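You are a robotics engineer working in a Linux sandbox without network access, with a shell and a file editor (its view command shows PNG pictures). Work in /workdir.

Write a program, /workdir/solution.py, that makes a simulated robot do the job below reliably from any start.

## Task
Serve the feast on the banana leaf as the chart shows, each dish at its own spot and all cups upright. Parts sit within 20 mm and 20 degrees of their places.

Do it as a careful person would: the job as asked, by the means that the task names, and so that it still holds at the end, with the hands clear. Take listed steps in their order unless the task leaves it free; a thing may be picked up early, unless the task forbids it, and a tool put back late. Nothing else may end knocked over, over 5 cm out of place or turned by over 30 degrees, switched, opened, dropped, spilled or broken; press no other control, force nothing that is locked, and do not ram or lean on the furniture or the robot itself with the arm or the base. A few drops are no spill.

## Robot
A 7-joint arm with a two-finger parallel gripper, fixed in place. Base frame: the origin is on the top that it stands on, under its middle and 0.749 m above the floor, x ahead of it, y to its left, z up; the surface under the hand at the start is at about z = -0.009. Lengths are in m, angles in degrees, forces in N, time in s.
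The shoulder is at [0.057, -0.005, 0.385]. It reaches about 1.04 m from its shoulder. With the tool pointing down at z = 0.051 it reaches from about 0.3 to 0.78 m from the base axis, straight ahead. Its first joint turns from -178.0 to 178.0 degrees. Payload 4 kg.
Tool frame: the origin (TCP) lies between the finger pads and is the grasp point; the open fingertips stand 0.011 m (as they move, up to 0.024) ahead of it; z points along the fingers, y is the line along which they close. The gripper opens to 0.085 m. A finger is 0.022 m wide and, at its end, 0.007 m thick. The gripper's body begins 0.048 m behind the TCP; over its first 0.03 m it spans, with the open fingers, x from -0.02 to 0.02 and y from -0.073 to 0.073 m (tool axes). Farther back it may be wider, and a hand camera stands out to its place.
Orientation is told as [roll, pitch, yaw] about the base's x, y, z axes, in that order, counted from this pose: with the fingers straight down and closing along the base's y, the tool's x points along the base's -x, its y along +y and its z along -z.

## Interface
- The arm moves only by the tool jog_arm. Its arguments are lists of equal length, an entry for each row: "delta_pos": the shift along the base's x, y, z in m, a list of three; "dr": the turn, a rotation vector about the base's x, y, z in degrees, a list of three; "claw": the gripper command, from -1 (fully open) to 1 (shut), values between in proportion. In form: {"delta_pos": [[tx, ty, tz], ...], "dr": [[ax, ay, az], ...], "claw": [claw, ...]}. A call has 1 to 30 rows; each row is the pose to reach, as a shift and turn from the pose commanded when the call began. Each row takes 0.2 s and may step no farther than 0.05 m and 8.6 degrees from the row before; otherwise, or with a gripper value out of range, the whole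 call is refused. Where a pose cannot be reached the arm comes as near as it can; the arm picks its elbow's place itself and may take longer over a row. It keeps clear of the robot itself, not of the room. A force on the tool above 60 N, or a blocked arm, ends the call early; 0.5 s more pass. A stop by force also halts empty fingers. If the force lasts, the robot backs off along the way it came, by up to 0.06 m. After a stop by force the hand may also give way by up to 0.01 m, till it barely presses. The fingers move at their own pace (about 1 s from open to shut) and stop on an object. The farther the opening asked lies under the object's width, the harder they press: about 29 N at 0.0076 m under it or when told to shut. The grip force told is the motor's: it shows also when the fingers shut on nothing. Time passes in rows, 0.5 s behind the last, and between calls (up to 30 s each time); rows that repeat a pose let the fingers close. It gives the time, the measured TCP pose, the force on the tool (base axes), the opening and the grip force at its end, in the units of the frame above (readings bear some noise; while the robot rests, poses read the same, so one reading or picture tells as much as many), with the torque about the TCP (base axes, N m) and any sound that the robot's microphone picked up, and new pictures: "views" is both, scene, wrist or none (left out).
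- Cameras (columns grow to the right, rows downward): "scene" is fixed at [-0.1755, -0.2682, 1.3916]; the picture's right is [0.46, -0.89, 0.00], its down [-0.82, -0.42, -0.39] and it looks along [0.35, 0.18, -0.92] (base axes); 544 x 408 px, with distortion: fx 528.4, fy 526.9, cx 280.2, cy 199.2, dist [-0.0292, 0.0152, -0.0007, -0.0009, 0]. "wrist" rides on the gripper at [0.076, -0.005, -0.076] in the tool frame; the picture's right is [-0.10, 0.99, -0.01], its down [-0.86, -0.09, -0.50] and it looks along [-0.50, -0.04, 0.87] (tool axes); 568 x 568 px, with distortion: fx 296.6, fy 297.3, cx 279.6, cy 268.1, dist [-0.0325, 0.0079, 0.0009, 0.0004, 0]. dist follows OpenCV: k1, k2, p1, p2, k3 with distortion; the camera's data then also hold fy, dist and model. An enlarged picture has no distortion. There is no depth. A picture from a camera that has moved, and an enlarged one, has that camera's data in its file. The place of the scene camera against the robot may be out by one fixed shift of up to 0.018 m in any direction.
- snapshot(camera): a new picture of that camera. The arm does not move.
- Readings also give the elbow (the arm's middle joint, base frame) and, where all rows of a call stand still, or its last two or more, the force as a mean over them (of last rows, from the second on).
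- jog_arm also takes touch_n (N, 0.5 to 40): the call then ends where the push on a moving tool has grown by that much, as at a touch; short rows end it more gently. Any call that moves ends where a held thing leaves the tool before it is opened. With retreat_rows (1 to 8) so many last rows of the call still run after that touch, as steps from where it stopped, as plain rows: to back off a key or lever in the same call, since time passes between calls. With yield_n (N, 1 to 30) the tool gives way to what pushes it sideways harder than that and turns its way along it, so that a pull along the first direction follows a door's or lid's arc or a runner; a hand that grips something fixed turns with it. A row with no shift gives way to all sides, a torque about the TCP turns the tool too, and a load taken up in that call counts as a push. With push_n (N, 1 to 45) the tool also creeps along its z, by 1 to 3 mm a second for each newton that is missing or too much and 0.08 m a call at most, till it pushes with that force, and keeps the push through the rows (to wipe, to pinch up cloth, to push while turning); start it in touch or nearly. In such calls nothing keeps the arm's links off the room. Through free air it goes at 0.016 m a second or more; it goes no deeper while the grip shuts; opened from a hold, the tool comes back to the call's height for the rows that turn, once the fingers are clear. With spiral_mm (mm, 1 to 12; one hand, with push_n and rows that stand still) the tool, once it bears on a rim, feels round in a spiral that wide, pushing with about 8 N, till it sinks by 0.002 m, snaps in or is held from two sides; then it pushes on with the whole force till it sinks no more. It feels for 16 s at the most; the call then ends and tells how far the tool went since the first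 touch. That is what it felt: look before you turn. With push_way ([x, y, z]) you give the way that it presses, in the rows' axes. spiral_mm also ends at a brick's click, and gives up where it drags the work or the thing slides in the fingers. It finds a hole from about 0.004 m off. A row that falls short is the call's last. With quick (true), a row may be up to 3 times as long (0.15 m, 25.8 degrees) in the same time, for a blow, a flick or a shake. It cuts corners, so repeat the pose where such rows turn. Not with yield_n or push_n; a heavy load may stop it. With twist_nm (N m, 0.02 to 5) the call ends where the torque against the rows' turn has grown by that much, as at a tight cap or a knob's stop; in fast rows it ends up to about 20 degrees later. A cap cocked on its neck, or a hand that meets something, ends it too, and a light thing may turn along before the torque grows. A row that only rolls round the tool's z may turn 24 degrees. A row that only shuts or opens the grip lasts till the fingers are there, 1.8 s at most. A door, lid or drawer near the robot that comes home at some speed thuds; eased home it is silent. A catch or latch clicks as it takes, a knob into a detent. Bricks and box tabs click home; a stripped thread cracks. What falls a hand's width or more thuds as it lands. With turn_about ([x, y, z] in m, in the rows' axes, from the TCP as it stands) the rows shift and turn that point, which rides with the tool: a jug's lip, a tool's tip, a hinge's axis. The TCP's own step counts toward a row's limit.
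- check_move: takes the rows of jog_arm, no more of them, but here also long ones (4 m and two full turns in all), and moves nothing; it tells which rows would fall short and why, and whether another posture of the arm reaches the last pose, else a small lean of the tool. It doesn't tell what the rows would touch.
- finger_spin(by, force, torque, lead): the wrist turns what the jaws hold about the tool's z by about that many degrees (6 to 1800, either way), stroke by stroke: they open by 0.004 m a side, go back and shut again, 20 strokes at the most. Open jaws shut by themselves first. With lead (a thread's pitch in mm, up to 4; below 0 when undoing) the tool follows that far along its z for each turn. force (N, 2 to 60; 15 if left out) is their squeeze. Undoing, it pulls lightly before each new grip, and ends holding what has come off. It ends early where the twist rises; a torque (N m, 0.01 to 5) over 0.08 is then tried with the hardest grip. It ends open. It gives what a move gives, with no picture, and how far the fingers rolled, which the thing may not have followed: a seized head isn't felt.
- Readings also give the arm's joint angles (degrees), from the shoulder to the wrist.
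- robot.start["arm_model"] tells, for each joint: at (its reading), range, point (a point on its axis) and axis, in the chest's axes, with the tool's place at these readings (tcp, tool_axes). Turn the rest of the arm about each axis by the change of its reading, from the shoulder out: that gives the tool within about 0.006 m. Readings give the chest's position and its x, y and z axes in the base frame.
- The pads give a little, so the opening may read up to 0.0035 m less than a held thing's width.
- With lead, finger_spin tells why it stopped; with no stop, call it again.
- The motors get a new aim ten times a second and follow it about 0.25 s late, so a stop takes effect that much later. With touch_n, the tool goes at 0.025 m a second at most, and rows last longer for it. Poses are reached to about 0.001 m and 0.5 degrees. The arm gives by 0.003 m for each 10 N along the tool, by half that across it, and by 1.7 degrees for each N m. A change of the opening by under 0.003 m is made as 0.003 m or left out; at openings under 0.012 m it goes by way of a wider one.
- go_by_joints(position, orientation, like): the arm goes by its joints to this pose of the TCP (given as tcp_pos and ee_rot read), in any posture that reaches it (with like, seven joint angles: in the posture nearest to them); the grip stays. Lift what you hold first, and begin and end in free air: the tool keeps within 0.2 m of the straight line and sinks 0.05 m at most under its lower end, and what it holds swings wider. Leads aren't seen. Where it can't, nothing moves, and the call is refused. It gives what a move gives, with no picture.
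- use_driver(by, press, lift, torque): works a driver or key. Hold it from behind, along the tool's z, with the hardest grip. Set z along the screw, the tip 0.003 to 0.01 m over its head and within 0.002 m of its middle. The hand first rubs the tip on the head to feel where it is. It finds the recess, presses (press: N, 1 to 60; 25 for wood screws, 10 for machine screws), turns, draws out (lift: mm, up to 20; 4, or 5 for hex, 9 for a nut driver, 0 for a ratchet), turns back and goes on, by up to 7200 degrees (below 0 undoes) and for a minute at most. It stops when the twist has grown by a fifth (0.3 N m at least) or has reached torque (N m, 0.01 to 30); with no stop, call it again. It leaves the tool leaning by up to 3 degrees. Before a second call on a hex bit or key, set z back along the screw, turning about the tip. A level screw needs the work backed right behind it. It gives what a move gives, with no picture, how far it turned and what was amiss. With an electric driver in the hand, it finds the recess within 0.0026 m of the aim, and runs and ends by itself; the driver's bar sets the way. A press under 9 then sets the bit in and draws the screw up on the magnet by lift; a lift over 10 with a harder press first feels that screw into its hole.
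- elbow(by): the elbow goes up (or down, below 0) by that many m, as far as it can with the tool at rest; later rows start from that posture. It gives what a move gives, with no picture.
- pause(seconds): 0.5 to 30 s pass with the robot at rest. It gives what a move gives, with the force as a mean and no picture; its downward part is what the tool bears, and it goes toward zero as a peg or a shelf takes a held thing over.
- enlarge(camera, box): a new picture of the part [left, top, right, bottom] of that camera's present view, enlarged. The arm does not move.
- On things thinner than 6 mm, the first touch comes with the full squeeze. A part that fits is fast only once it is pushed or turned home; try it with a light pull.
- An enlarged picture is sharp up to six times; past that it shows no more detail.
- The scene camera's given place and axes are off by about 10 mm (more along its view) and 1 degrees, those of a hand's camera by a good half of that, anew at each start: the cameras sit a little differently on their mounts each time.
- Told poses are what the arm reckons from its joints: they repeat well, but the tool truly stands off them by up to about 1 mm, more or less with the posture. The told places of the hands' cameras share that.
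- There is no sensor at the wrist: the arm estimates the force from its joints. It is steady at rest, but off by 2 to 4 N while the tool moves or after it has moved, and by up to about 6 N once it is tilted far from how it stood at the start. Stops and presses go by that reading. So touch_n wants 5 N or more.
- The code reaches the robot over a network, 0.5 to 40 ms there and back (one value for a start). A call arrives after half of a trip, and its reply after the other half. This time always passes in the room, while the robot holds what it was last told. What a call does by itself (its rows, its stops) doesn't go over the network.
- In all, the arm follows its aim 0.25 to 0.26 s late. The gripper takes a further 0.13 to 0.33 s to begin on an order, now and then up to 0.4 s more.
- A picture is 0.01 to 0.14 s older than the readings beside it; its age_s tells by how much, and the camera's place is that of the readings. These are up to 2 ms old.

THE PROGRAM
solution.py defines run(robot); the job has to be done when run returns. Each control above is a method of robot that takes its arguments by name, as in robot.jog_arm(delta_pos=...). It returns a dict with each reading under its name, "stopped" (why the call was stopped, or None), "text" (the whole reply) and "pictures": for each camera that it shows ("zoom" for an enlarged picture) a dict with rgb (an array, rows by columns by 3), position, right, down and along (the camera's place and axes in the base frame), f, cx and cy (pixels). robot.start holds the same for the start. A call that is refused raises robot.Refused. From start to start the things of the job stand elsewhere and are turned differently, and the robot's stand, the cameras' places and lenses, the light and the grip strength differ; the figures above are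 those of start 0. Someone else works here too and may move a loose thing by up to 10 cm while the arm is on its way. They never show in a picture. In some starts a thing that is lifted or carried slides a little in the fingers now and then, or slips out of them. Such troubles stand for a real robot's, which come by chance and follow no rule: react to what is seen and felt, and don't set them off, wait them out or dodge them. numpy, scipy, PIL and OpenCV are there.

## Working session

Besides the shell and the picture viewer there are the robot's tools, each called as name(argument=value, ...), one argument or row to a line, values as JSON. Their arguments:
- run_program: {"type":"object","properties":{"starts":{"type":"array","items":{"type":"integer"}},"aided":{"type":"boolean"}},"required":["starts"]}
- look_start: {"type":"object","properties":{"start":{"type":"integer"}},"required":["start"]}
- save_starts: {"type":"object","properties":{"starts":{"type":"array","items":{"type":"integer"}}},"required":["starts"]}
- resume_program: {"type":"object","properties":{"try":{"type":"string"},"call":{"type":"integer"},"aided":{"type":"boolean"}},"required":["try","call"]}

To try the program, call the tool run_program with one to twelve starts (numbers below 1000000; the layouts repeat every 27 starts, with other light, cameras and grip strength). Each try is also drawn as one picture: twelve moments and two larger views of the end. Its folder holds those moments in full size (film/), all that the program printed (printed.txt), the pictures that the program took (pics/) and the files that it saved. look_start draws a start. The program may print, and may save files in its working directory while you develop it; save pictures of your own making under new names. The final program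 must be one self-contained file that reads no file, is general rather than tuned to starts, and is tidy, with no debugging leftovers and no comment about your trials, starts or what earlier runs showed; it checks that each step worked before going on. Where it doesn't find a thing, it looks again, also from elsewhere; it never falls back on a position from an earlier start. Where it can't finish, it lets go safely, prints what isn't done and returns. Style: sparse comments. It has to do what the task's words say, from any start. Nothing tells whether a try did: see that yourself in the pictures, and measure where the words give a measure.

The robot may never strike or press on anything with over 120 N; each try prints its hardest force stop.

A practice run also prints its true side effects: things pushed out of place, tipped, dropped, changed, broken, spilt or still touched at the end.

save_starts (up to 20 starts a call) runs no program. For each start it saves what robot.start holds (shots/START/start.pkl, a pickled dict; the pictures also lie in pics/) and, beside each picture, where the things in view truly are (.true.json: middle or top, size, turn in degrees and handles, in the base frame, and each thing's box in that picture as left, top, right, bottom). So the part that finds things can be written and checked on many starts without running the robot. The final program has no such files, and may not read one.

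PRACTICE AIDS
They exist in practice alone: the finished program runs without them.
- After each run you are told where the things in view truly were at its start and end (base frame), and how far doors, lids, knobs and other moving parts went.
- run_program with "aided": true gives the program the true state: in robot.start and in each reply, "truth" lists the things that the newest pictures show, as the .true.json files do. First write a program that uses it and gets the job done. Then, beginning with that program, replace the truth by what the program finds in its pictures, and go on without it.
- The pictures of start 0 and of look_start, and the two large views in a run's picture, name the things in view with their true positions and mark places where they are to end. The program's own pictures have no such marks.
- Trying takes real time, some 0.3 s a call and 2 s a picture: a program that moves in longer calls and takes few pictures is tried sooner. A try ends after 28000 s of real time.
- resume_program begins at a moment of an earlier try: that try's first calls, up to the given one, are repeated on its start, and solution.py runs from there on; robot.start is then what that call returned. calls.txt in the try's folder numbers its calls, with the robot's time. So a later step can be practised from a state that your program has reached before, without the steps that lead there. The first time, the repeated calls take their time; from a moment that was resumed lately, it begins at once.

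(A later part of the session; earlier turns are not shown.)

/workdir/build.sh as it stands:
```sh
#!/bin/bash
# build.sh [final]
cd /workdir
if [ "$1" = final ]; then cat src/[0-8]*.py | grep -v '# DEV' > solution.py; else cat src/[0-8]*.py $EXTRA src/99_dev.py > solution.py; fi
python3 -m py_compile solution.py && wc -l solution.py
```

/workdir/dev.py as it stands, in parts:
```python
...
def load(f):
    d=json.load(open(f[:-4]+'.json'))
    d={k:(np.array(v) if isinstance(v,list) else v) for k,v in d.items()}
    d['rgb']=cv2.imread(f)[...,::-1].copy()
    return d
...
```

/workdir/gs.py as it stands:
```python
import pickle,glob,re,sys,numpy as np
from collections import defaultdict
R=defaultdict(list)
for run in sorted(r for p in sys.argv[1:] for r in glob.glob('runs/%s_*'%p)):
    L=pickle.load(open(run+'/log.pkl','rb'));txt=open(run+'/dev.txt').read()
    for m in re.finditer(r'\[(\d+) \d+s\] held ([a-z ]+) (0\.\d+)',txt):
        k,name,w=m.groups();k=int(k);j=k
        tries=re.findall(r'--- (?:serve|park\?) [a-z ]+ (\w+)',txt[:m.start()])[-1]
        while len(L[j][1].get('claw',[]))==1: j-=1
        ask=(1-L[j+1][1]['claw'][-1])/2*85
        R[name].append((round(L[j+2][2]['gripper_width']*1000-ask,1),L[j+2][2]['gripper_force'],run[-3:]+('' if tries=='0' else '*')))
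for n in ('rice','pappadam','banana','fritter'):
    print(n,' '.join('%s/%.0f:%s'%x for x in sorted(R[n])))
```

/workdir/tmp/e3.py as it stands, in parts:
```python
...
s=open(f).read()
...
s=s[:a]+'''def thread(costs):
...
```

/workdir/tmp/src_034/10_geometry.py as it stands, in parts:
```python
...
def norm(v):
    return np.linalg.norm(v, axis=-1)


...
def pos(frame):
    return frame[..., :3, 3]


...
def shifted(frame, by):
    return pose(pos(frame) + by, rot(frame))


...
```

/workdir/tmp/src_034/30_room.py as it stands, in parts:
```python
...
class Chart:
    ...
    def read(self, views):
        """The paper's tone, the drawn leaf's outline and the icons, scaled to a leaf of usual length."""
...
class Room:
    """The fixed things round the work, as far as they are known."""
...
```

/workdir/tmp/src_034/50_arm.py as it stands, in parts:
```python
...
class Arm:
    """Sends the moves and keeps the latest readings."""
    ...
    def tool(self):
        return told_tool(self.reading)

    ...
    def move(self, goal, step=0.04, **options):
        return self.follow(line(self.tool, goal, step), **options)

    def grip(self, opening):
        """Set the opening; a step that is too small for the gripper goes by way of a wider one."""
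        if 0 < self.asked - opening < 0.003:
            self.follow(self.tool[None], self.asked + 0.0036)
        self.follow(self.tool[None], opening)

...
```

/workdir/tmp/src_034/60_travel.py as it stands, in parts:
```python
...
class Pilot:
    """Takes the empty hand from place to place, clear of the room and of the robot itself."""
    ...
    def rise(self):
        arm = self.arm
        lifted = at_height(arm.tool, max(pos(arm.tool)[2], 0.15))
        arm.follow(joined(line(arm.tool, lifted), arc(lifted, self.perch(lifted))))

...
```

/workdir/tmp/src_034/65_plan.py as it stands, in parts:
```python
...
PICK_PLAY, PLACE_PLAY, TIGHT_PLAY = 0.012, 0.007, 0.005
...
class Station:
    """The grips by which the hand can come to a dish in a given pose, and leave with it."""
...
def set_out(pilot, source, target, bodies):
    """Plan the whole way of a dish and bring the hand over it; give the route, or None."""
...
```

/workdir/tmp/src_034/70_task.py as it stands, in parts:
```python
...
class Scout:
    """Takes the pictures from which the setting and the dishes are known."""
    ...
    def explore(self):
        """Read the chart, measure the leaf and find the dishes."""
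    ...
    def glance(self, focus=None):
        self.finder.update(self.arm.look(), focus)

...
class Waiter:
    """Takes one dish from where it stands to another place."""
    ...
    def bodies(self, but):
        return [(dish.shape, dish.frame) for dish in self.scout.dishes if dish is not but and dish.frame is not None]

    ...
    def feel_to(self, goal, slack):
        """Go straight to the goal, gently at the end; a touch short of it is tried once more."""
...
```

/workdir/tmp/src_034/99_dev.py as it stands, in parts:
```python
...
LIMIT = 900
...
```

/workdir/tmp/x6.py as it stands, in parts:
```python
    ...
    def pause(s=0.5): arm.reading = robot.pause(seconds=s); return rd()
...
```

```bash
cd /workdir && cat > gd.py <<'E'
"""gd.py RUNPREFIX [names]: every reading of the first grips on soft dishes: (opening - nominal)/force"""
import pickle,glob,re,sys,numpy as np
names=sys.argv[2].split(',') if len(sys.argv)>2 else ('rice','pappadam','banana','fritter')
for run in sorted(glob.glob('runs/%s*'%sys.argv[1])):
    L=pickle.load(open(run+'/log.pkl','rb'));txt=open(run+'/dev.txt').read();cups=[];out=[];cnt={}
    for m in re.finditer(r'\[(\d+) \d+s\] held ([a-z ]+) (0\.\d+)',txt):
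        k,name,w=m.groups();k=int(k);j=k;w=float(w)*1000
        while len(L[j][1].get('claw',[]))==1: j-=1
        ask=(1-L[j+1][1]['claw'][-1])/2*85
        if name in ('curd','beet','avial','thoran','beans','pumpkin'): cups.append(L[k][2]['gripper_force']/(L[k][2]['gripper_width']*1000-ask))
        cnt[name]=cnt.get(name,0)+1
        if name in names and cnt[name]<=(3 if name=='rice' else 2): out.append('%s@%d ask%+.1f: '%(name[:4],k,ask-w)+' '.join('%+.1f/%.1f'%(L[i][2]['gripper_width']*1000-w,L[i][2]['gripper_force']) for i in range(j+1,k+4) if abs((1-L[i][1]['claw'][-1])/2*85-ask)<4.5))
    print(run[5:],'kg %.1f'%np.median(cups),' | '.join(out))
E
python3 gd.py 034 rice,pappadam,banana
```

```text
034_start271 kg 10.0 rice@91 ask-6.5: -5.8/1.0 -6.6/0.3 -6.6/0.1 -6.6/0.0 -6.6/0.0 -6.6/0.1 -6.6/0.0 -6.6/0.1 -2.6/0.0 -7.4/0.7 -7.4/0.6 -7.4/1.5 -7.4/0.9 | bana@221 ask-5.3: -4.0/7.4 -4.0/7.8 -4.0/7.7 -4.0/7.3 | rice@232 ask-6.5: -3.4/23.9 -3.4/23.5 -3.4/23.8 -3.4/24.6 | papp@246 ask-7.0: -7.6/60.9 +1.6/1.3 -6.0/2.2 -6.0/2.6 -6.0/2.8 -6.0/3.0
034_start272 kg 11.2 rice@66 ask-6.5: -6.2/17.1 -6.2/17.4 -6.2/17.1 -6.2/17.7 | bana@217 ask-5.3: -6.5/9.4 -6.5/9.4 -6.5/9.5 -6.5/9.7 -6.5/9.8 | rice@229 ask-6.5: -5.4/20.9 -5.4/20.9 -5.4/20.3 -5.4/20.7 | papp@253 ask-7.0: -4.0/22.5 -4.0/22.1 -4.0/22.5 -4.0/21.9 | bana@264 ask-5.3: -5.3/0.8 -5.3/1.1 -5.3/0.6 -5.3/1.0 | papp@275 ask-7.0: -4.0/24.8 -4.0/22.7 -4.0/22.8 -4.0/23.2
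034_start276 kg 7.8 rice@46 ask-6.5: -4.2/13.3 -4.2/13.4 -4.2/13.0 -3.8/13.8 | rice@81 ask-6.5: -6.2/0.1 -5.8/0.0 -5.8/0.1 -5.8/0.1 -5.8/0.1 -5.8/0.0 -5.8/0.1 -3.0/0.0 -7.0/0.2 -7.0/0.1 -7.0/0.0 -7.0/0.1 -7.0/0.1 -7.0/0.0 -7.0/0.1 -3.8/0.1 -7.8/0.1 -7.8/0.0 -7.8/0.1 -7.8/0.1 -7.8/0.1 -7.8/0.0 -7.8/0.1 -5.0/0.0 -9.0/0.3 -9.0/0.4 -9.0/0.8 -9.0/0.9 | papp@435 ask-7.0: -2.9/21.5 -2.9/21.1 -2.9/21.2 -2.9/21.0 -2.9/21.1 | bana@547 ask-5.3: -4.8/0.0 -4.8/0.2 -4.8/0.1 -4.8/0.0 -4.8/0.0 -4.8/0.0 -4.8/0.0 -2.0/0.1 -6.0/0.1 -6.0/0.0 -6.0/0.2 -6.0/0.0 -6.0/0.1 -6.0/0.1 -6.0/0.0 -2.8/0.0 -6.8/0.1 -6.8/0.1 -6.8/0.1 -6.8/0.0 -6.8/0.0 -6.8/0.0 -6.8/0.0 -4.0/0.1 -8.0/0.0 -8.0/0.1 -8.0/0.1 -8.0/0.6 -8.0/0.0 -8.0/0.1 -8.0/0.0 | bana@633 ask-5.3: -5.2/0.1 -5.6/0.1 -5.6/0.0 -5.6/0.1 -5.6/0.1 -5.6/0.0 -5.6/0.0 -1.2/0.1 -6.4/0.1 -6.4/0.0 -6.4/0.1 -6.4/0.1 -6.4/0.1 -6.4/0.0 -6.4/0.1 -2.4/0.1 -7.6/0.0 -7.2/0.0 -7.2/0.2 -7.2/0.0 -7.2/0.0 -7.2/0.1 -7.2/0.1 -3.2/0.1 -8.0/1.0 -8.0/0.8 -8.0/1.2 -8.0/1.0 -8.0/1.7
034_start277 kg 6.1 bana@70 ask-5.3: -3.1/8.4 -3.1/8.6 -3.1/8.2 -3.1/7.9 | rice@81 ask-6.5: -4.6/14.2 -4.6/13.6 -4.6/12.2 -4.6/11.7 | papp@93 ask-7.0: -3.9/9.6 -3.9/10.0 -4.3/8.4 -4.3/8.7 | rice@248 ask-6.5: -3.4/18.9 -3.4/19.1 -3.8/18.8 -3.4/18.9
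034_start278 kg 6.2 rice@60 ask-6.5: -3.6/16.5 -3.6/16.2 -3.6/16.4 -3.6/16.3 | rice@72 ask-6.5: -3.2/17.2 -3.2/17.4 -3.2/16.8 -3.2/17.9 | bana@239 ask-5.3: -2.9/15.8 -2.9/15.5 -2.9/16.1 -2.9/15.8 -2.9/15.4 | papp@301 ask-7.0: -3.5/16.9 -3.5/17.5 -3.5/16.7 -3.5/17.5
034_start279 kg 4.1 bana@91 ask-5.3: -1.8/10.4 -1.8/9.8 -1.8/9.8 -1.8/10.5 -1.8/9.7 | rice@228 ask-6.5: -3.0/7.2 -3.0/6.9 -3.0/7.2 -3.0/8.0 | rice@239 ask-6.5: -3.4/6.9 -3.4/7.1 -3.4/6.8 -3.4/7.2 | papp@250 ask-7.0: -3.4/7.7 -3.4/7.3 -3.4/7.4 -3.4/7.3 -3.0/7.9
034_start281 kg 3.9 rice@80 ask-6.5: -4.4/7.1 -4.4/6.3 -4.4/6.8 -4.4/6.4 | bana@201 ask-5.3: -1.6/8.2 -1.6/9.0 -1.6/8.6 -1.6/8.8 -1.6/9.0 | rice@259 ask-6.5: -3.4/7.6 -3.4/8.5 -3.4/7.6 -3.4/7.6 | papp@271 ask-7.0: -2.6/10.0 -2.6/9.7 -2.6/9.4 -2.6/7.9 -2.6/8.9
034_start283 kg 4.0 rice@45 ask-6.5: -4.3/6.9 -4.3/6.6 -4.3/7.1 -4.3/6.7 | bana@67 ask-5.3: -2.9/5.8 -2.9/6.5 -2.9/6.7 -2.9/7.1 | rice@210 ask-6.5: -3.5/8.9 -3.5/9.0 -3.5/9.5 -3.5/8.8 | papp@222 ask-7.0: -3.1/12.7 -3.1/13.1 -3.1/12.3 -3.1/13.1 -3.1/12.7
034_start284 kg 6.9 rice@49 ask-6.5: -8.2/41.9 -6.3/0.1 -6.3/0.5 -6.3/0.1 -6.3/0.2 -6.3/0.0 | rice@74 ask-6.5: -4.7/9.3 -4.7/9.5 -4.7/8.6 -4.7/8.8 | papp@85 ask-7.0: -5.5/7.7 -5.5/7.6 -5.5/7.8 -5.5/8.2 | bana@399 ask-5.3: -5.1/0.0 -5.1/0.0 -5.1/0.0 -5.1/0.1 -5.1/0.1 -5.1/0.0 -5.1/0.1 -2.1/0.1 -6.2/0.0 -6.2/0.1 -6.2/0.0 -6.2/0.0 -6.2/0.1 -6.2/0.1 -6.2/0.1 -3.0/0.0 -7.0/0.0 -7.0/0.0 -7.0/0.0 -7.0/0.1 -7.0/0.0 -7.0/0.0 -7.0/0.0 -4.3/0.1 -7.8/0.0 -7.8/0.7 -8.1/0.0 -8.1/0.0 -8.1/0.1 | rice@512 ask-6.5: -4.7/9.0 -4.7/9.5 -5.0/6.5 -5.0/6.8 | bana@573 ask-5.3: -5.4/0.0 -5.4/0.1 -5.4/0.0 -5.4/0.1 -5.4/0.1 -5.4/0.1 -5.4/0.1 -1.3/0.0 -6.5/0.1 -6.5/0.0 -6.5/0.1 -6.5/0.0 -6.5/0.0 -6.5/0.1 -6.5/0.0 -2.7/0.0 -7.3/0.0 -7.3/0.1 -7.3/0.1 -7.3/0.2 -7.3/0.0 -7.3/0.0 -7.3/0.0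 -3.5/0.0 -8.1/0.6 -8.1/1.2 -8.6/0.1 -8.6/0.0 -8.6/0.1
034_start290 kg 4.1 rice@49 ask-6.5: -2.9/10.3 -2.9/10.6 -2.9/10.8 -2.9/10.7 | bana@216 ask-5.3: -2.9/8.7 -2.9/8.7 -2.9/9.5 -2.9/9.0 -2.9/9.1 | rice@230 ask-6.5: -3.4/9.8 -3.4/10.3 -3.4/10.4 -3.4/9.9 -3.4/10.5 | papp@255 ask-7.0: -3.0/10.0 -3.0/10.1 -3.5/9.4 -3.0/9.9 | bana@266 ask-5.3: -2.6/6.6 -2.6/7.1 -2.6/7.1 -2.6/6.9 | papp@277 ask-7.0: -4.3/7.9 -4.3/7.3 -4.3/7.5 -4.3/7.3 -4.3/7.2
034_start294 kg 4.1 rice@83 ask-6.5: -3.4/9.2 -3.4/9.3 -3.4/9.1 -3.4/9.2 | bana@201 ask-5.3: -0.9/14.2 -0.9/14.3 -0.9/13.9 -0.9/14.3 | rice@225 ask-6.5: -3.1/8.7 -3.1/9.1 -3.1/8.7 -3.1/9.4 -3.1/9.3 | papp@237 ask-7.0: -3.0/13.1 -3.0/13.0 -3.0/12.6 -3.0/12.7 -3.0/12.8
034_start295 kg 4.2 papp@46 ask-7.0: -2.6/6.7 -2.6/7.5 -2.6/6.9 -2.6/7.1 | bana@206 ask-5.3: -1.2/8.5 -1.2/9.0 -1.2/8.9 -1.2/8.7 -1.2/9.1 | rice@231 ask-6.5: -3.8/4.8 -3.8/4.6 -3.8/4.5 -3.8/4.9 | rice@242 ask-6.5: -3.8/4.3 -3.8/4.4 -3.8/4.7 -3.8/4.2 -3.8/4.6
```

```bash
cd /workdir && for p in 019 020 026 027 028 029; do python3 gd.py $p none; done 2>&1 | sed 's/_start/:/; s/ kg//' | tr '\n' ' '; echo; python3 - <<'E'
import pickle,glob,re,numpy as np
for run in sorted(glob.glob('/workdir/runs/034*'))+sorted(glob.glob('/workdir/runs/027*'))[:6]:
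    L=pickle.load(open(run+'/log.pkl','rb'));txt=open(run+'/dev.txt').read();o=[]
    for m in re.finditer(r'\[(\d+) \d+s\] held ([a-z ]+) (0\.\d+) (0\.\d+)',txt):
        k,name,w,a=m.groups();k=int(k)
        if name in('curd','beet','mango','chunk','fritter'): o.append('%s %.1f/%.0f'%(name[:3],1000*(L[k][2]['gripper_width']-float(a)),L[k][2]['gripper_force']))
    print(run[-3:],' '.join(sorted(o)))
E
```

```text
019:216 5.0  019:218 4.1  019:219 4.3  
numpy/_core/fromnumeric.py:3860: RuntimeWarning: Mean of empty slice.   return _methods._mean(a, axis=axis, dtype=dtype, 
numpy/_core/_methods.py:144: RuntimeWarning: invalid value encountered in scalar divide   ret = ret.dtype.type(ret / rcount) 020:216 nan  020:219 nan  026:217 4.1  026:225 4.0  026:227 4.2  026:229 7.5  026:230 7.1  026:236 3.8  026:240 6.7  026:241 4.9  027:220 4.3  027:221 4.2  027:222 6.6  027:223 6.9  027:224 6.4  027:226 6.1  027:228 5.9  027:231 5.7  027:232 4.2  027:233 4.6  027:234 6.1  027:235 4.1  028:217 4.0  028:218 4.2  028:237 4.1  028:238 7.2  028:239 4.6  028:241 5.0  028:242 4.0  029:219 4.1  029:220 4.4  029:222 7.2  029:228 5.5  029:232 4.1  029:235 4.6  
271 bee 4.5/46 chu 3.2/37 chu 3.2/38 cur 3.7/35 fri 0.6/1 man 4.3/43
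272 bee 3.9/48 chu 3.3/33 chu 3.3/34 chu 3.3/34 chu 3.3/35 chu 3.3/37 chu 3.3/39 cur 4.7/50 fri 0.1/1 man 4.5/46
276 bee 4.5/34 chu 3.3/27 chu 3.3/29 cur 3.7/32 fri -0.1/0 man 4.5/29
277 bee 4.6/26 chu 3.0/19 chu 3.0/24 cur 4.2/26 fri 0.2/0 man 4.3/26
278 bee 3.8/23 chu 3.7/21 chu 3.7/21 cur 4.2/24 fri 0.3/0 man 3.9/22
279 bee 4.4/18 chu 3.9/10 chu 3.9/10 cur 4.4/17 fri 0.3/1 man 4.3/17
281 bee 4.7/18 chu 3.8/10 chu 3.8/9 cur 5.4/17 fri 0.4/1 man 4.7/19
283 bee 4.3/16 chu 4.0/14 chu 4.0/14 cur 4.3/21 fri 0.0/1 man 4.7/16
284 bee 4.3/31 chu 3.5/24 chu 3.5/25 chu 3.5/27 cur 4.3/31 fri 0.4/0 man 4.3/31
290 bee 4.6/18 chu 3.9/14 chu 3.9/14 cur 4.6/19 fri 0.3/1 man 4.1/18
294 bee 4.1/17 chu 3.3/11 chu 3.3/12 cur 4.4/18 fri 0.2/0 man 4.0/17
295 bee 4.3/18 chu 1.6/4 chu 3.7/8 chu 3.7/9 cur 4.3/18 fri 0.5/1 man 4.3/18
220 bee 4.5/22 chu 3.4/17 chu 3.4/17 cur 4.5/18 fri -0.6/3 man 4.6/19
221 bee 4.5/18 chu 3.7/15 chu 3.7/15 cur 4.5/18 fri 0.1/1 man 4.0/17
222 bee 3.6/23 chu 3.1/28 chu 3.1/30 cur 3.6/26 fri 0.1/1 man 3.9/32
223 bee 5.2/38 chu 3.1/18 chu 3.1/18 cur 3.7/26 fri 0.3/0 man 4.4/26
224 bee 4.1/28 chu 3.0/21 chu 3.0/26 cur 4.7/28 fri 0.0/2 fri 0.6/1 man 4.2/28
226 bee 4.5/28 chu 3.3/21 chu 3.3/25 cur 5.0/29 fri 0.1/1 man 4.5/29
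```

```bash
cd /workdir && python3 - <<'E'
import pickle
for s in ('034_start272','034_start295'):
    L=pickle.load(open('runs/%s/log.pkl'%s,'rb'))
    r=L[0][2]; print(sorted(r)); print(r['text'][:700])
L=pickle.load(open('runs/034_start271/log.pkl','rb'))
for k in (242,243,244,245,246): print(k,L[k][2]['t'],L[k][1]['claw'][-1],L[k][2]['gripper_width'],L[k][2]['gripper_force'],L[k][2]['text'][:90].replace('\n',' '))
E
ls tmp/x*.py; grep -l finger_spin tmp/*.py runs/*/calls.txt | head
```

```text
['arm_model', 'chest axes', 'chest position', 'ee_rot', 'elbow', 'ft_force', 'ft_torque', 'gripper_force', 'gripper_width', 'joint angles', 'pictures', 'stopped', 't', 'tcp_pos', 'text', 'truth']
t: 0.0
tcp_pos: [0.3889, 0.3794, 0.2822]
ee_rot: [0.0, 0.0, 0.0]
ft_force: [0.0, 0.0, 0.0]
ft_torque: [0.0, 0.0, 0.0]
gripper_width: 0.0852
gripper_force: 0.1
joint angles: [47.9, 32.4, -1.7, 85.8, 1.0, 61.8, 130.2]
elbow: [0.215, 0.164, 0.74]
chest position: [0.0, -0.0001, 0.3847]
chest axes: [[1.0, -0.0002, 0.0], [0.0002, 1.0, 0.0], [0.0, 0.0, 1.0]]
['arm_model', 'chest axes', 'chest position', 'ee_rot', 'elbow', 'ft_force', 'ft_torque', 'gripper_force', 'gripper_width', 'joint angles', 'pictures', 'stopped', 't', 'tcp_pos', 'text', 'truth']
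t: 0.0
tcp_pos: [0.5358, -0.0908, 0.3313]
ee_rot: [0.0, 0.1, 0.1]
ft_force: [0.0, 0.0, 0.0]
ft_torque: [0.0, 0.0, 0.0]
gripper_width: 0.0851
gripper_force: 0.1
joint angles: [19.3, 33.1, 49.9, 85.9, -25.8, 73.2, -146.3]
elbow: [0.283, 0.0701, 0.735]
chest position: [-0.0001, -0.0, 0.3846]
chest axes: [[1.0, 0.0, 0.0], [0.0, 1.0, 0.0], [0.0, 0.0, 1.0]]
242 675.6 -0.6003079398727507 0.0684 0.0 t: 675.6 tcp_pos: [0.2474, -0.2169, 0.0308] ee_rot: [0.1, 0.2, -179.9] ft_force: [1.0, -0.
243 676.9 -0.1532491163433387 0.0484 60.9 t: 676.9 tcp_pos: [0.2475, -0.2168, 0.032] ee_rot: [0.3, 0.2, -180.0] ft_force: [0.4, -0.5
244 677.6 -0.1532491163433387 0.0576 1.3 t: 677.6 tcp_pos: [0.2474, -0.2169, 0.0308] ee_rot: [0.3, 0.2, -180.0] ft_force: [-0.1, -0
245 678.3 -0.1532491163433387 0.05 2.2 t: 678.3 tcp_pos: [0.2474, -0.2169, 0.0309] ee_rot: [0.3, 0.2, -180.0] ft_force: [-0.1, -1
246 679.0 -0.1532491163433387 0.05 2.6 t: 679.0 tcp_pos: [0.2474, -0.2169, 0.0309] ee_rot: [0.3, 0.2, -180.0] ft_force: [-0.1, -1
tmp/x1.py
tmp/x10.py
tmp/x2.py
tmp/x3.py
tmp/x4.py
tmp/x5.py
tmp/x6.py
tmp/x7.py
tmp/x8.py
tmp/x9.py
```

```bash
cd /workdir; cat tmp/x9.py; python3 gs.py 026 027 028 029 | cut -c1-420; diff tmp/src_028/50_arm.py src/50_arm.py; grep -A14 "def clasp" tmp/src_028/70_task.py
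```

```text
def run(robot):
    import pickle
    global LIMIT; LIMIT = 10 ** 5
    scout = Scout(Pilot(Arm(robot), Room())); arm, pilot = scout.arm, scout.pilot; waiter = Waiter(scout)
    scout.explore()
    rng = np.random.default_rng(int(robot.start['pictures']['wrist']['f'] * 1000)); out = []
    for n, dish in enumerate(scout.dishes):
        if dish.lost or dish.name not in ('rice', 'curd'): continue
        st = Station(pilot, dish.shape, dish.frame, PICK_PLAY)
        route = set_out(pilot, st, st, waiter.bodies(dish))
        if route is None: continue
        scout.glance(dish)
        if dish.lost: continue
        mend = dish.frame @ np.linalg.inv(st.frame)
        start, hover = mend @ st.tool[route.take], mend @ st.hover(route.take)
        rd = lambda: (round(1000 * (arm.opening - arm.asked), 1), arm.squeeze, bool(arm.reading['stopped']), arm.reading['t'])
        if arm.move(hover) and waiter.feel_to(start, 0.003):
            for k in range(36 if dish.name == 'rice' else 2):
                under = rng.uniform(1.8, min(4.6, 3.0 + k / 12)) if dish.name == 'rice' else 5
                arm.grip(dish.shape.width - under / 1000); R = [rd()]
                arm.grip(arm.asked); R.append(rd())
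                arm.follow(joined(line(start, shifted(start, 0.02 * Z), 0.012))); R.append(rd())
                arm.reading = robot.pause(seconds=1.0); R.append(rd())
                t = min(arm.reading['truth'], key=lambda t: norm(np.array(t['centre']) - pos(dish.frame)))
                out.append((n, under, R, 1000 * (t['centre'][2] - pos(dish.frame)[2]), t['tilt']))
                arm.move(start, 0.007); arm.grip(st.opening)
                if dish.name == 'rice' and (np.ptp([r[0] for r in R]) > 1.5 or np.ptp([r[1] for r in R]) > 6): break
                arm.follow([shifted(start, 0.002 * Z), start], touch_n=7)
        pickle.dump(out, open('x.pkl', 'wb'))
        arm.grip(st.opening); arm.move(hover)
    pilot.rise()
rice -0.2/0:222* 0.2/2:222* 0.2/10:222 0.9/2:219* 0.9/10:222 1.5/7:241 1.5/11:240 1.6/8:229 1.7/8:222 1.8/10:229 1.9/10:230 1.9/12:238 2.0/7:219 2.0/8:217 2.0/10:240 2.1/4:237 2.1/8:228 2.2/5:218 2.2/5:218 2.2/6:217 2.2/8:221 2.2/9:217 2.2/10:228 2.3/6:242 2.3/6:242 2.3/8:219* 2.3/8:236 2.3/8:219 2.3/9:217 2.3/12:238 2.4/12:230 2.4/17:223 2.5/10:236 2.5/10:232 2.5/10:232 2.5/10:232* 2.5/12:220 2.5/12:234 2.5/14:224 2
pappadam 2.1/11:240 2.2/6:242 2.5/13:226* 2.5/14:230 2.6/8:223 2.6/20:222* 2.8/14:229 2.9/9:239 3.1/10:220 3.1/11:225 3.1/12:228 3.1/14:226 3.1/19:234 3.2/10:241 3.2/11:227 3.2/12:228 3.2/14:220 3.3/7:218 3.3/10:241 3.3/15:224 3.4/8:219 3.4/9:217 3.4/14:238 3.5/9:221 3.5/15:228* 3.5/18:231 3.6/10:232* 3.7/14:236 3.8/11:217 3.8/23:222 3.8/23:222 3.9/12:233 4.0/9:235 4.3/9:235 4.4/17:232 4.6/10:237 4.6/18:232
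banana 2.3/16:224 2.4/18:240 2.5/15:241 2.6/9:232 2.7/9:232 2.7/9:233 2.9/13:223 3.0/13:219 3.0/16:239 3.0/18:241 3.0/23:222 3.0/23:222 3.1/12:242 3.2/14:225 3.2/17:228 3.2/23:230 3.3/7:237 3.3/17:220 3.3/19:228* 3.3/20:226 3.3/21:228 3.3/22:231 3.4/8:218 3.4/9:235 3.4/12:217 3.4/13:217 3.5/9:235 3.6/20:234 3.6/32:229 3.7/17:220 3.7/19:236 3.7/22:238 4.2/15:221 4.2/18:227
fritter -1.1/2:232 -0.6/3:220 -0.1/1:231 -0.0/0:219 0.1/0:228 0.1/0:217 0.1/0:222 0.1/0:218 0.1/0:235 0.1/1:222 0.1/1:230 0.1/1:226 0.1/1:234 0.1/1:239 0.1/1:229 0.1/1:221 0.1/1:228 0.2/1:220 0.2/1:217 0.3/0:240 0.3/0:237 0.3/0:238 0.3/0:241 0.3/0:223 0.3/1:242 0.4/0:232 0.4/0:236 0.4/1:225 0.4/1:227 0.5/1:235* 0.6/0:224* 0.6/1:224 0.7/0:241 0.8/1:235 0.8/1:233
    def clasp(self, shape):
        """Close the fingers on the dish and let them come to rest; tell whether they hold it."""
        arm = self.arm
        for extra in (0, 0.001, 0.002, 0.003):
            for _ in range(8):
                before = arm.opening
                arm.grip(shape.width - shape.pinch - extra)
                if abs(arm.opening - before) < 0.0006:
                    break
            if self.holds(shape) or arm.squeeze > 2:
                break
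        return self.holds(shape)

    def carry_along(self, shape, way):
        """Go the rest of the way for as long as the dish stays in the fingers."""
```

```bash
cd /workdir && cat > tmp/x11.py <<'E'


def run(robot):
    import pickle
    global LIMIT; LIMIT = 10 ** 5
    scout = Scout(Pilot(Arm(robot), Room())); arm, pilot = scout.arm, scout.pilot; waiter = Waiter(scout)
    scout.explore()
    rng = np.random.default_rng(int(robot.start['pictures']['wrist']['f'] * 1000)); out = []
    for n, dish in enumerate(scout.dishes):
        if dish.lost or dish.name not in ('rice', 'pappadam', 'banana', 'fritter'): continue
        st = Station(pilot, dish.shape, dish.frame, PICK_PLAY)
        route = set_out(pilot, st, st, waiter.bodies(dish))
        if route is None: continue
        scout.glance(dish)
        if dish.lost: continue
        mend = dish.frame @ np.linalg.inv(st.frame)
        start, hover = mend @ st.tool[route.take], mend @ st.hover(route.take)
        rd = lambda: (round(1000 * (arm.opening - dish.shape.width), 1), arm.squeeze, arm.reading['stopped'], arm.reading['t'], arm.reading['text'], (pos(arm.tool) - pos(start))[2])
        if arm.move(hover) and waiter.feel_to(start, 0.003):
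            for k, force in enumerate((2, 3, 2, 3, 4, 3)):
                try:
                    arm.reading = robot.finger_spin(by=-6 if k % 2 == 0 else -12, force=force, lead=-0.5)
                except robot.Refused as e:
                    print('refused', e); break
                R = [rd()]
                arm.asked = arm.opening - 0.0005
                arm.move(shifted(arm.tool, 0.02 * Z), 0.012); R.append(rd())
                arm.reading = robot.pause(seconds=1.0); R.append(rd())
                t = min(arm.reading['truth'], key=lambda t: norm(np.array(t['centre']) - pos(dish.frame)))
                out.append((n, force, R, 1000 * (t['centre'][2] - pos(dish.frame)[2]), t['tilt']))
                arm.move(start, 0.007); arm.grip(st.opening)
        pickle.dump(out, open('x.pkl', 'wb'))
        arm.grip(st.opening); arm.move(hover)
    pilot.rise()
E
EXTRA=tmp/x11.py ./build.sh
```

```text
2069 solution.py
```

run_program(
  starts=[276,295],
  aided=true,
)

```text
start 276: the program ran to its end; ended at 510 s after 223 calls; force stops 0; side effects: sadya rice0 broken; sadya rice1 broken; sadya pappadam broken; sadya fritter broken; sadya banana broken; picture: runs/035_start276/film.png
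truly, at the start (base frame, m): thoran cup middle [0.425, 0.088, 0.02], turned 123.0 degrees; curd relish cup middle [0.614, 0.121, 0.019], turned -109.0 degrees; beetroot relish cup middle [0.254, -0.461, 0.019], turned -124.0 degrees; avial cup middle [0.57, 0.016, 0.019], turned -138.0 degrees; fried bean cup middle [0.072, -0.338, 0.019], turned 62.0 degrees; pumpkin curry cup middle [0.048, -0.175, 0.019], turned 118.0 degrees; ginger pickle cup middle [0.509, 0.114, 0.016], turned -69.0 degrees; mango pickle cup middle [0.155, -0.222, 0.018], turned -119.0 degrees; lime pickle cup middle [0.472, 0.263, 0.016], turned 123.0 degrees; jaggery payasam tumbler middle [0.619, 0.184, 0.031], turned -146.0 degrees; milk payasam tumbler middle [0.276, -0.306, 0.033], turned 57.0 degrees; red rice mound middle [0.344, -0.041, 0.024], turned -45.0 degrees; red rice mound middle [0.425, -0.076, 0.024], turned -22.0 degrees; small pappadam middle [0.076, -0.466, 0.013], turned -129.0 degrees; rice fritter middle [0.173, -0.395, 0.018], turned 110.0 degrees; jaggery banana chunk middle [0.681, 0.121, 0.013], turned 81.0 degrees
truly, at the end (base frame, m): thoran cup middle [0.425, 0.089, 0.02], turned 124.0 degrees; curd relish cup middle [0.614, 0.121, 0.019], turned -109.0 degrees; beetroot relish cup middle [0.254, -0.461, 0.019], turned -124.0 degrees; avial cup middle [0.57, 0.016, 0.019], turned -138.0 degrees; fried bean cup middle [0.072, -0.338, 0.019], turned 62.0 degrees; pumpkin curry cup middle [0.048, -0.175, 0.019], turned 118.0 degrees; ginger pickle cup middle [0.509, 0.114, 0.016], turned -69.0 degrees; mango pickle cup middle [0.155, -0.223, 0.018], turned -119.0 degrees; lime pickle cup middle [0.472, 0.263, 0.016], turned 123.0 degrees; jaggery payasam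 tumbler middle [0.619, 0.184, 0.031], turned -146.0 degrees; milk payasam tumbler middle [0.276, -0.306, 0.033], turned 57.0 degrees; red rice mound middle [0.344, -0.043, 0.024], turned -14.0 degrees; red rice mound middle [0.423, -0.077, 0.024], turned 14.0 degrees; small pappadam middle [0.076, -0.465, 0.013], turned -77.0 degrees; rice fritter middle [0.173, -0.395, 0.018], turned 121.0 degrees; jaggery banana chunk middle [0.681, 0.121, 0.013], turned 81.0 degrees

start 295: the program ran to its end; ended at 440 s after 192 calls; force stops 0; side effects: sadya fritter broken; picture: runs/035_start295/film.png
truly, at the start (base frame, m): thoran cup middle [0.202, -0.361, 0.023], turned 132.0 degrees; avial cup middle [0.498, -0.275, 0.023], turned -107.0 degrees; fried bean cup middle [0.167, 0.232, 0.023], turned -87.0 degrees; pumpkin curry cup middle [0.387, 0.235, 0.023], turned -107.0 degrees; ginger pickle cup middle [0.305, -0.357, 0.02], turned -93.0 degrees; lime pickle cup middle [0.487, -0.417, 0.02], turned 75.0 degrees; jaggery payasam tumbler middle [0.39, 0.102, 0.038], turned -64.0 degrees; milk payasam tumbler middle [0.446, -0.456, 0.036], turned 105.0 degrees; red rice mound middle [0.242, 0.324, 0.026], turned 58.0 degrees; red rice mound middle [0.324, -0.454, 0.026], turned 91.0 degrees; small pappadam middle [0.298, -0.122, 0.019], turned 72.0 degrees; rice fritter middle [0.169, 0.326, 0.022], turned -102.0 degrees; jaggery banana chunk middle [0.076, 0.282, 0.006], turned 11.0 degrees; jaggery banana chunk middle [0.191, -0.269, 0.017], turned -62.0 degrees; small banana middle [0.405, -0.257, 0.022], turned -73.0 degrees; feast chart middle [0.579, -0.002, 0.137], turned -84.0 degrees
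truly, at the end (base frame, m): thoran cup middle [0.202, -0.361, 0.023], turned 132.0 degrees; curd relish cup middle [0.276, 0.214, 0.023], turned 142.0 degrees; beetroot relish cup middle [0.447, 0.336, 0.023], turned -57.0 degrees; avial cup middle [0.498, -0.275, 0.023], turned -107.0 degrees; fried bean cup middle [0.167, 0.232, 0.023], turned -87.0 degrees; pumpkin curry cup middle [0.387, 0.235, 0.023], turned -107.0 degrees; ginger pickle cup middle [0.305, -0.357, 0.02], turned -93.0 degrees; mango pickle cup middle [0.361, 0.3, 0.02], turned 10.0 degrees; lime pickle cup middle [0.487, -0.417, 0.02], turned 75.0 degrees; jaggery payasam tumbler middle [0.39, 0.102, 0.038], turned -64.0 degrees; milk payasam tumbler middle [0.446, -0.456, 0.036], turned 105.0 degrees; red rice mound middle [0.242, 0.324, 0.026], turned 111.0 degrees; red rice mound middle [0.401, -0.41, 0.026], turned 92.0 degrees; small pappadam middle [0.298, -0.122, 0.019], turned 124.0 degrees; rice fritter middle [0.168, 0.325, 0.022], turned -72.0 degrees; jaggery banana chunk middle [0.076, 0.282, 0.006], turned 11.0 degrees
```

```bash
cd /workdir; python3 - <<'E'
import pickle,glob
for d in sorted(glob.glob('runs/035_*')):
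    out=pickle.load(open(d+'/x.pkl','rb'))
    print(out[0][2][0][4][-330:])
    for n in sorted({o[0] for o in out}):
        print(n,' | '.join('f%d %.1f/%.1f L%.0f'%(o[1],o[2][0][0],o[2][0][1],o[3]) for o in out if o[0]==n))
print()
for d in sorted(glob.glob('runs/032_*')):
    out=pickle.load(open(d+'/x.pkl','rb'))
    for n in (11,12):
        rows=[o for o in out if o[0]==n]
        if not rows: continue
        last=rows[-1]
        print(d[-3:],n,len(rows),' '.join('%.1f:%+.1f/%.1f'%(o[1],o[2][1][0],o[2][1][1]) for o in sorted(rows[:-1],key=lambda o:o[1])[-9:]),'LAST %.1f'%last[1],[(r[0],r[1]) for r in last[2]])
E
```

```text
]
mean force: [1.07, 1.13, -0.8]
ft_torque: [-0.2, 0.16, 0.09]
gripper_width: 0.0372
gripper_force: 0.1
joint angles: [-5.7, 50.7, 8.4, 120.7, -35.9, 10.8, 52.4]
elbow: [0.3839, -0.0381, 0.6502]
chest position: [0.0001, 0.0001, 0.385]
chest axes: [[1.0, 0.0, 0.0], [0.0, 1.0, 0.0], [0.0, 0.0, 1.0]]
fingers rolled: -6.0
strokes: 1
11 f2 -17.9/0.1 L0 | f3 -19.5/0.1 L0 | f2 -19.5/0.0 L0 | f3 -20.3/0.2 L0 | f4 -17.9/0.1 L0 | f3 -17.5/0.0 L0
12 f2 -19.5/0.1 L0 | f3 -19.1/0.0 L0 | f2 -19.1/0.0 L0 | f3 -17.5/0.1 L0 | f4 -17.5/0.1 L0 | f3 -17.5/0.1 L0
13 f2 10.7/0.0 L-0 | f3 10.2/0.0 L-0 | f2 10.2/0.2 L-0 | f3 9.8/0.1 L-0 | f4 10.2/0.0 L-0 | f3 7.8/0.1 L-0
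14 f2 -19.6/0.0 L1 | f3 -19.6/0.1 L1 | f2 -18.0/0.1 L1 | f3 -20.0/0.1 L1 | f4 -20.0/0.2 L1 | f3 -19.6/0.2 L1
17 f2 -8.5/0.1 L1 | f3 -8.5/0.0 L1 | f2 -8.5/0.1 L1 | f3 -8.5/0.1 L1 | f4 -8.5/0.0 L1 | f3 -8.5/0.1 L1
 1.7]
mean force: [1.47, -0.36, 1.71]
ft_torque: [0.16, 0.19, 0.1]
gripper_width: 0.0651
gripper_force: 0.1
joint angles: [63.8, 50.7, 5.0, 121.0, -25.9, 9.4, -29.2]
elbow: [0.2091, 0.29, 0.651]
chest position: [-0.0001, -0.0, 0.3846]
chest axes: [[1.0, 0.0, 0.0], [0.0, 1.0, 0.0], [0.0, 0.0, 1.0]]
fingers rolled: -6.0
strokes: 1
11 f2 8.0/0.1 L0 | f3 7.7/0.1 L0 | f2 17.4/0.1 L0 | f3 7.3/0.1 L0 | f4 8.0/0.0 L0 | f3 7.3/0.0 L0
13 f2 7.5/0.0 L0 | f3 6.1/0.0 L0 | f2 15.9/0.0 L0 | f3 15.9/0.0 L0 | f4 16.9/0.2 L0 | f3 15.5/0.0 L0
14 f2 -14.4/0.0 L1 | f3 -18.6/0.1 L1 | f2 -18.6/0.0 L1 | f3 -18.9/0.1 L1 | f4 -18.9/0.1 L1 | f3 -18.9/0.1 L1
17 f2 11.1/0.0 L1 | f3 14.2/0.0 L1 | f2 18.4/0.1 L1 | f3 19.1/0.0 L1 | f4 19.9/0.1 L1 | f3 20.2/0.0 L1

218 11 22 2.9:+0.6/0.1 3.0:+0.6/0.9 3.0:+0.7/0.0 3.1:+0.3/0.0 3.2:-0.0/1.1 3.3:+0.0/1.0 3.3:+0.5/0.9 3.8:+0.5/1.5 4.4:+0.9/1.7 LAST 4.3 [(np.float64(-1.5), 21.3), (np.float64(2.0), 0.1), (np.float64(-1.3), 0.0), (np.float64(-1.3), 0.1)]
218 12 27 3.1:+0.7/0.1 3.2:+0.4/0.1 3.2:+0.8/0.7 3.2:+0.9/1.1 3.5:+0.7/1.0 3.7:+0.9/0.7 3.7:+0.4/1.3 3.8:+0.6/1.0 4.4:+0.5/1.6 LAST 4.2 [(np.float64(3.0), 0.0), (np.float64(0.2), 0.1), (np.float64(0.2), 0.0), (np.float64(0.2), 0.1)]
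222 11 7 2.1:-0.1/1.2 2.2:+0.4/1.0 2.3:+0.5/0.8 2.7:-0.6/5.1 2.8:+0.2/2.0 2.9:+0.3/2.1 LAST 3.0 [(np.float64(-1.9), 25.0), (np.float64(0.1), 0.1), (np.float64(0.1), 0.1), (np.float64(0.1), 0.1)]
222 12 36 3.3:+0.0/0.6 3.3:+0.4/0.5 3.3:+0.0/1.0 3.5:+0.2/0.9 3.6:+0.7/0.9 3.7:-0.0/1.5 3.8:+0.6/1.4 4.2:+0.5/2.0 4.4:+0.3/2.5 LAST 3.8 [(np.float64(0.5), 0.1), (np.float64(0.5), 0.0), (np.float64(0.5), 0.1), (np.float64(0.5), 0.0)]
229 11 36 3.6:+0.0/0.0 3.7:+0.7/0.0 3.8:+0.3/0.0 3.9:+0.4/0.2 4.0:+0.5/0.1 4.1:-0.3/0.1 4.2:-0.2/0.1 4.2:-0.1/0.2 4.6:+0.2/0.1 LAST 4.1 [(np.float64(-0.2), 0.1), (np.float64(-0.2), 0.1), (np.float64(-0.2), 0.0), (np.float64(-0.2), 0.0)]
229 12 36 3.4:-0.2/0.0 3.5:-0.0/0.0 3.5:-0.0/0.0 3.6:+0.1/0.0 3.7:+0.2/0.1 3.8:+0.3/0.1 3.9:+0.4/0.1 4.2:-0.1/0.1 4.3:+0.0/0.1 LAST 3.3 [(np.float64(-0.3), 0.0), (np.float64(-0.3), 0.1), (np.float64(-0.3), 0.1), (np.float64(-0.3), 0.0)]
230 11 30 3.3:+0.7/0.8 3.4:+0.5/1.0 3.6:+0.2/2.3 3.6:+0.2/2.9 3.6:+0.7/0.7 3.6:+0.3/3.0 3.7:+0.7/1.7 3.9:-0.8/6.4 4.5:+0.8/3.8 LAST 4.5 [(np.float64(-0.7), 15.8), (np.float64(-0.1), 0.1), (np.float64(-0.1), 0.1), (np.float64(-0.1), 0.0)]
230 12 36 3.5:+0.1/2.2 3.5:+0.6/0.6 3.5:+0.2/2.1 3.6:+0.2/2.1 3.6:+0.3/2.2 3.7:+0.7/1.3 3.8:+0.1/2.2 4.0:+0.3/2.6 4.3:+0.6/2.7 LAST 4.4 [(np.float64(0.3), 3.2), (np.float64(0.3), 3.1), (np.float64(0.3), 2.9), (np.float64(0.3), 3.4)]
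240 11 36 3.7:+0.3/2.6 3.7:+0.8/1.5 3.7:-0.0/3.2 4.1:+0.6/2.6 4.1:+0.6/2.1 4.1:-0.3/6.6 4.2:-0.8/8.3 4.4:+0.7/4.1 4.6:+0.9/3.5 LAST 2.9 [(np.float64(0.7), 0.3), (np.float64(0.7), 0.1), (np.float64(0.5), 0.0), (np.float64(0.5), 0.0)]
240 12 36 3.5:+0.6/0.1 3.5:+0.1/0.2 3.6:+0.2/2.7 3.6:-0.8/7.7 3.7:+0.3/1.7 3.7:-0.0/1.0 4.0:+0.6/1.2 4.1:+0.4/2.6 4.3:+0.2/1.1 LAST 3.6 [(np.float64(0.2), 0.7), (np.float64(0.2), 0.1), (np.float64(0.2), 0.3), (np.float64(0.2), 0.2)]
241 11 36 3.5:-0.2/0.1 3.6:+0.7/1.4 3.6:+0.3/2.9 3.7:+0.0/0.0 3.9:+0.2/0.2 4.1:+0.4/0.0 4.2:+0.5/0.0 4.4:+0.7/0.0 4.5:-0.4/0.1 LAST 3.6 [(np.float64(-0.1), 0.2), (np.float64(-0.1), 0.0), (np.float64(-0.1), 0.1), (np.float64(-0.1), 0.1)]
241 12 20 2.6:+0.6/0.0 2.8:+0.2/0.9 2.9:+0.1/1.5 2.9:+0.4/0.6 3.1:+0.5/0.7 3.1:+0.6/0.7 3.2:+0.4/0.8 3.5:+0.2/2.6 3.7:+0.4/2.7 LAST 3.8 [(np.float64(-0.8), 12.6), (np.float64(0.5), 0.0), (np.float64(0.5), 0.1), (np.float64(0.5), 0.0)]
```

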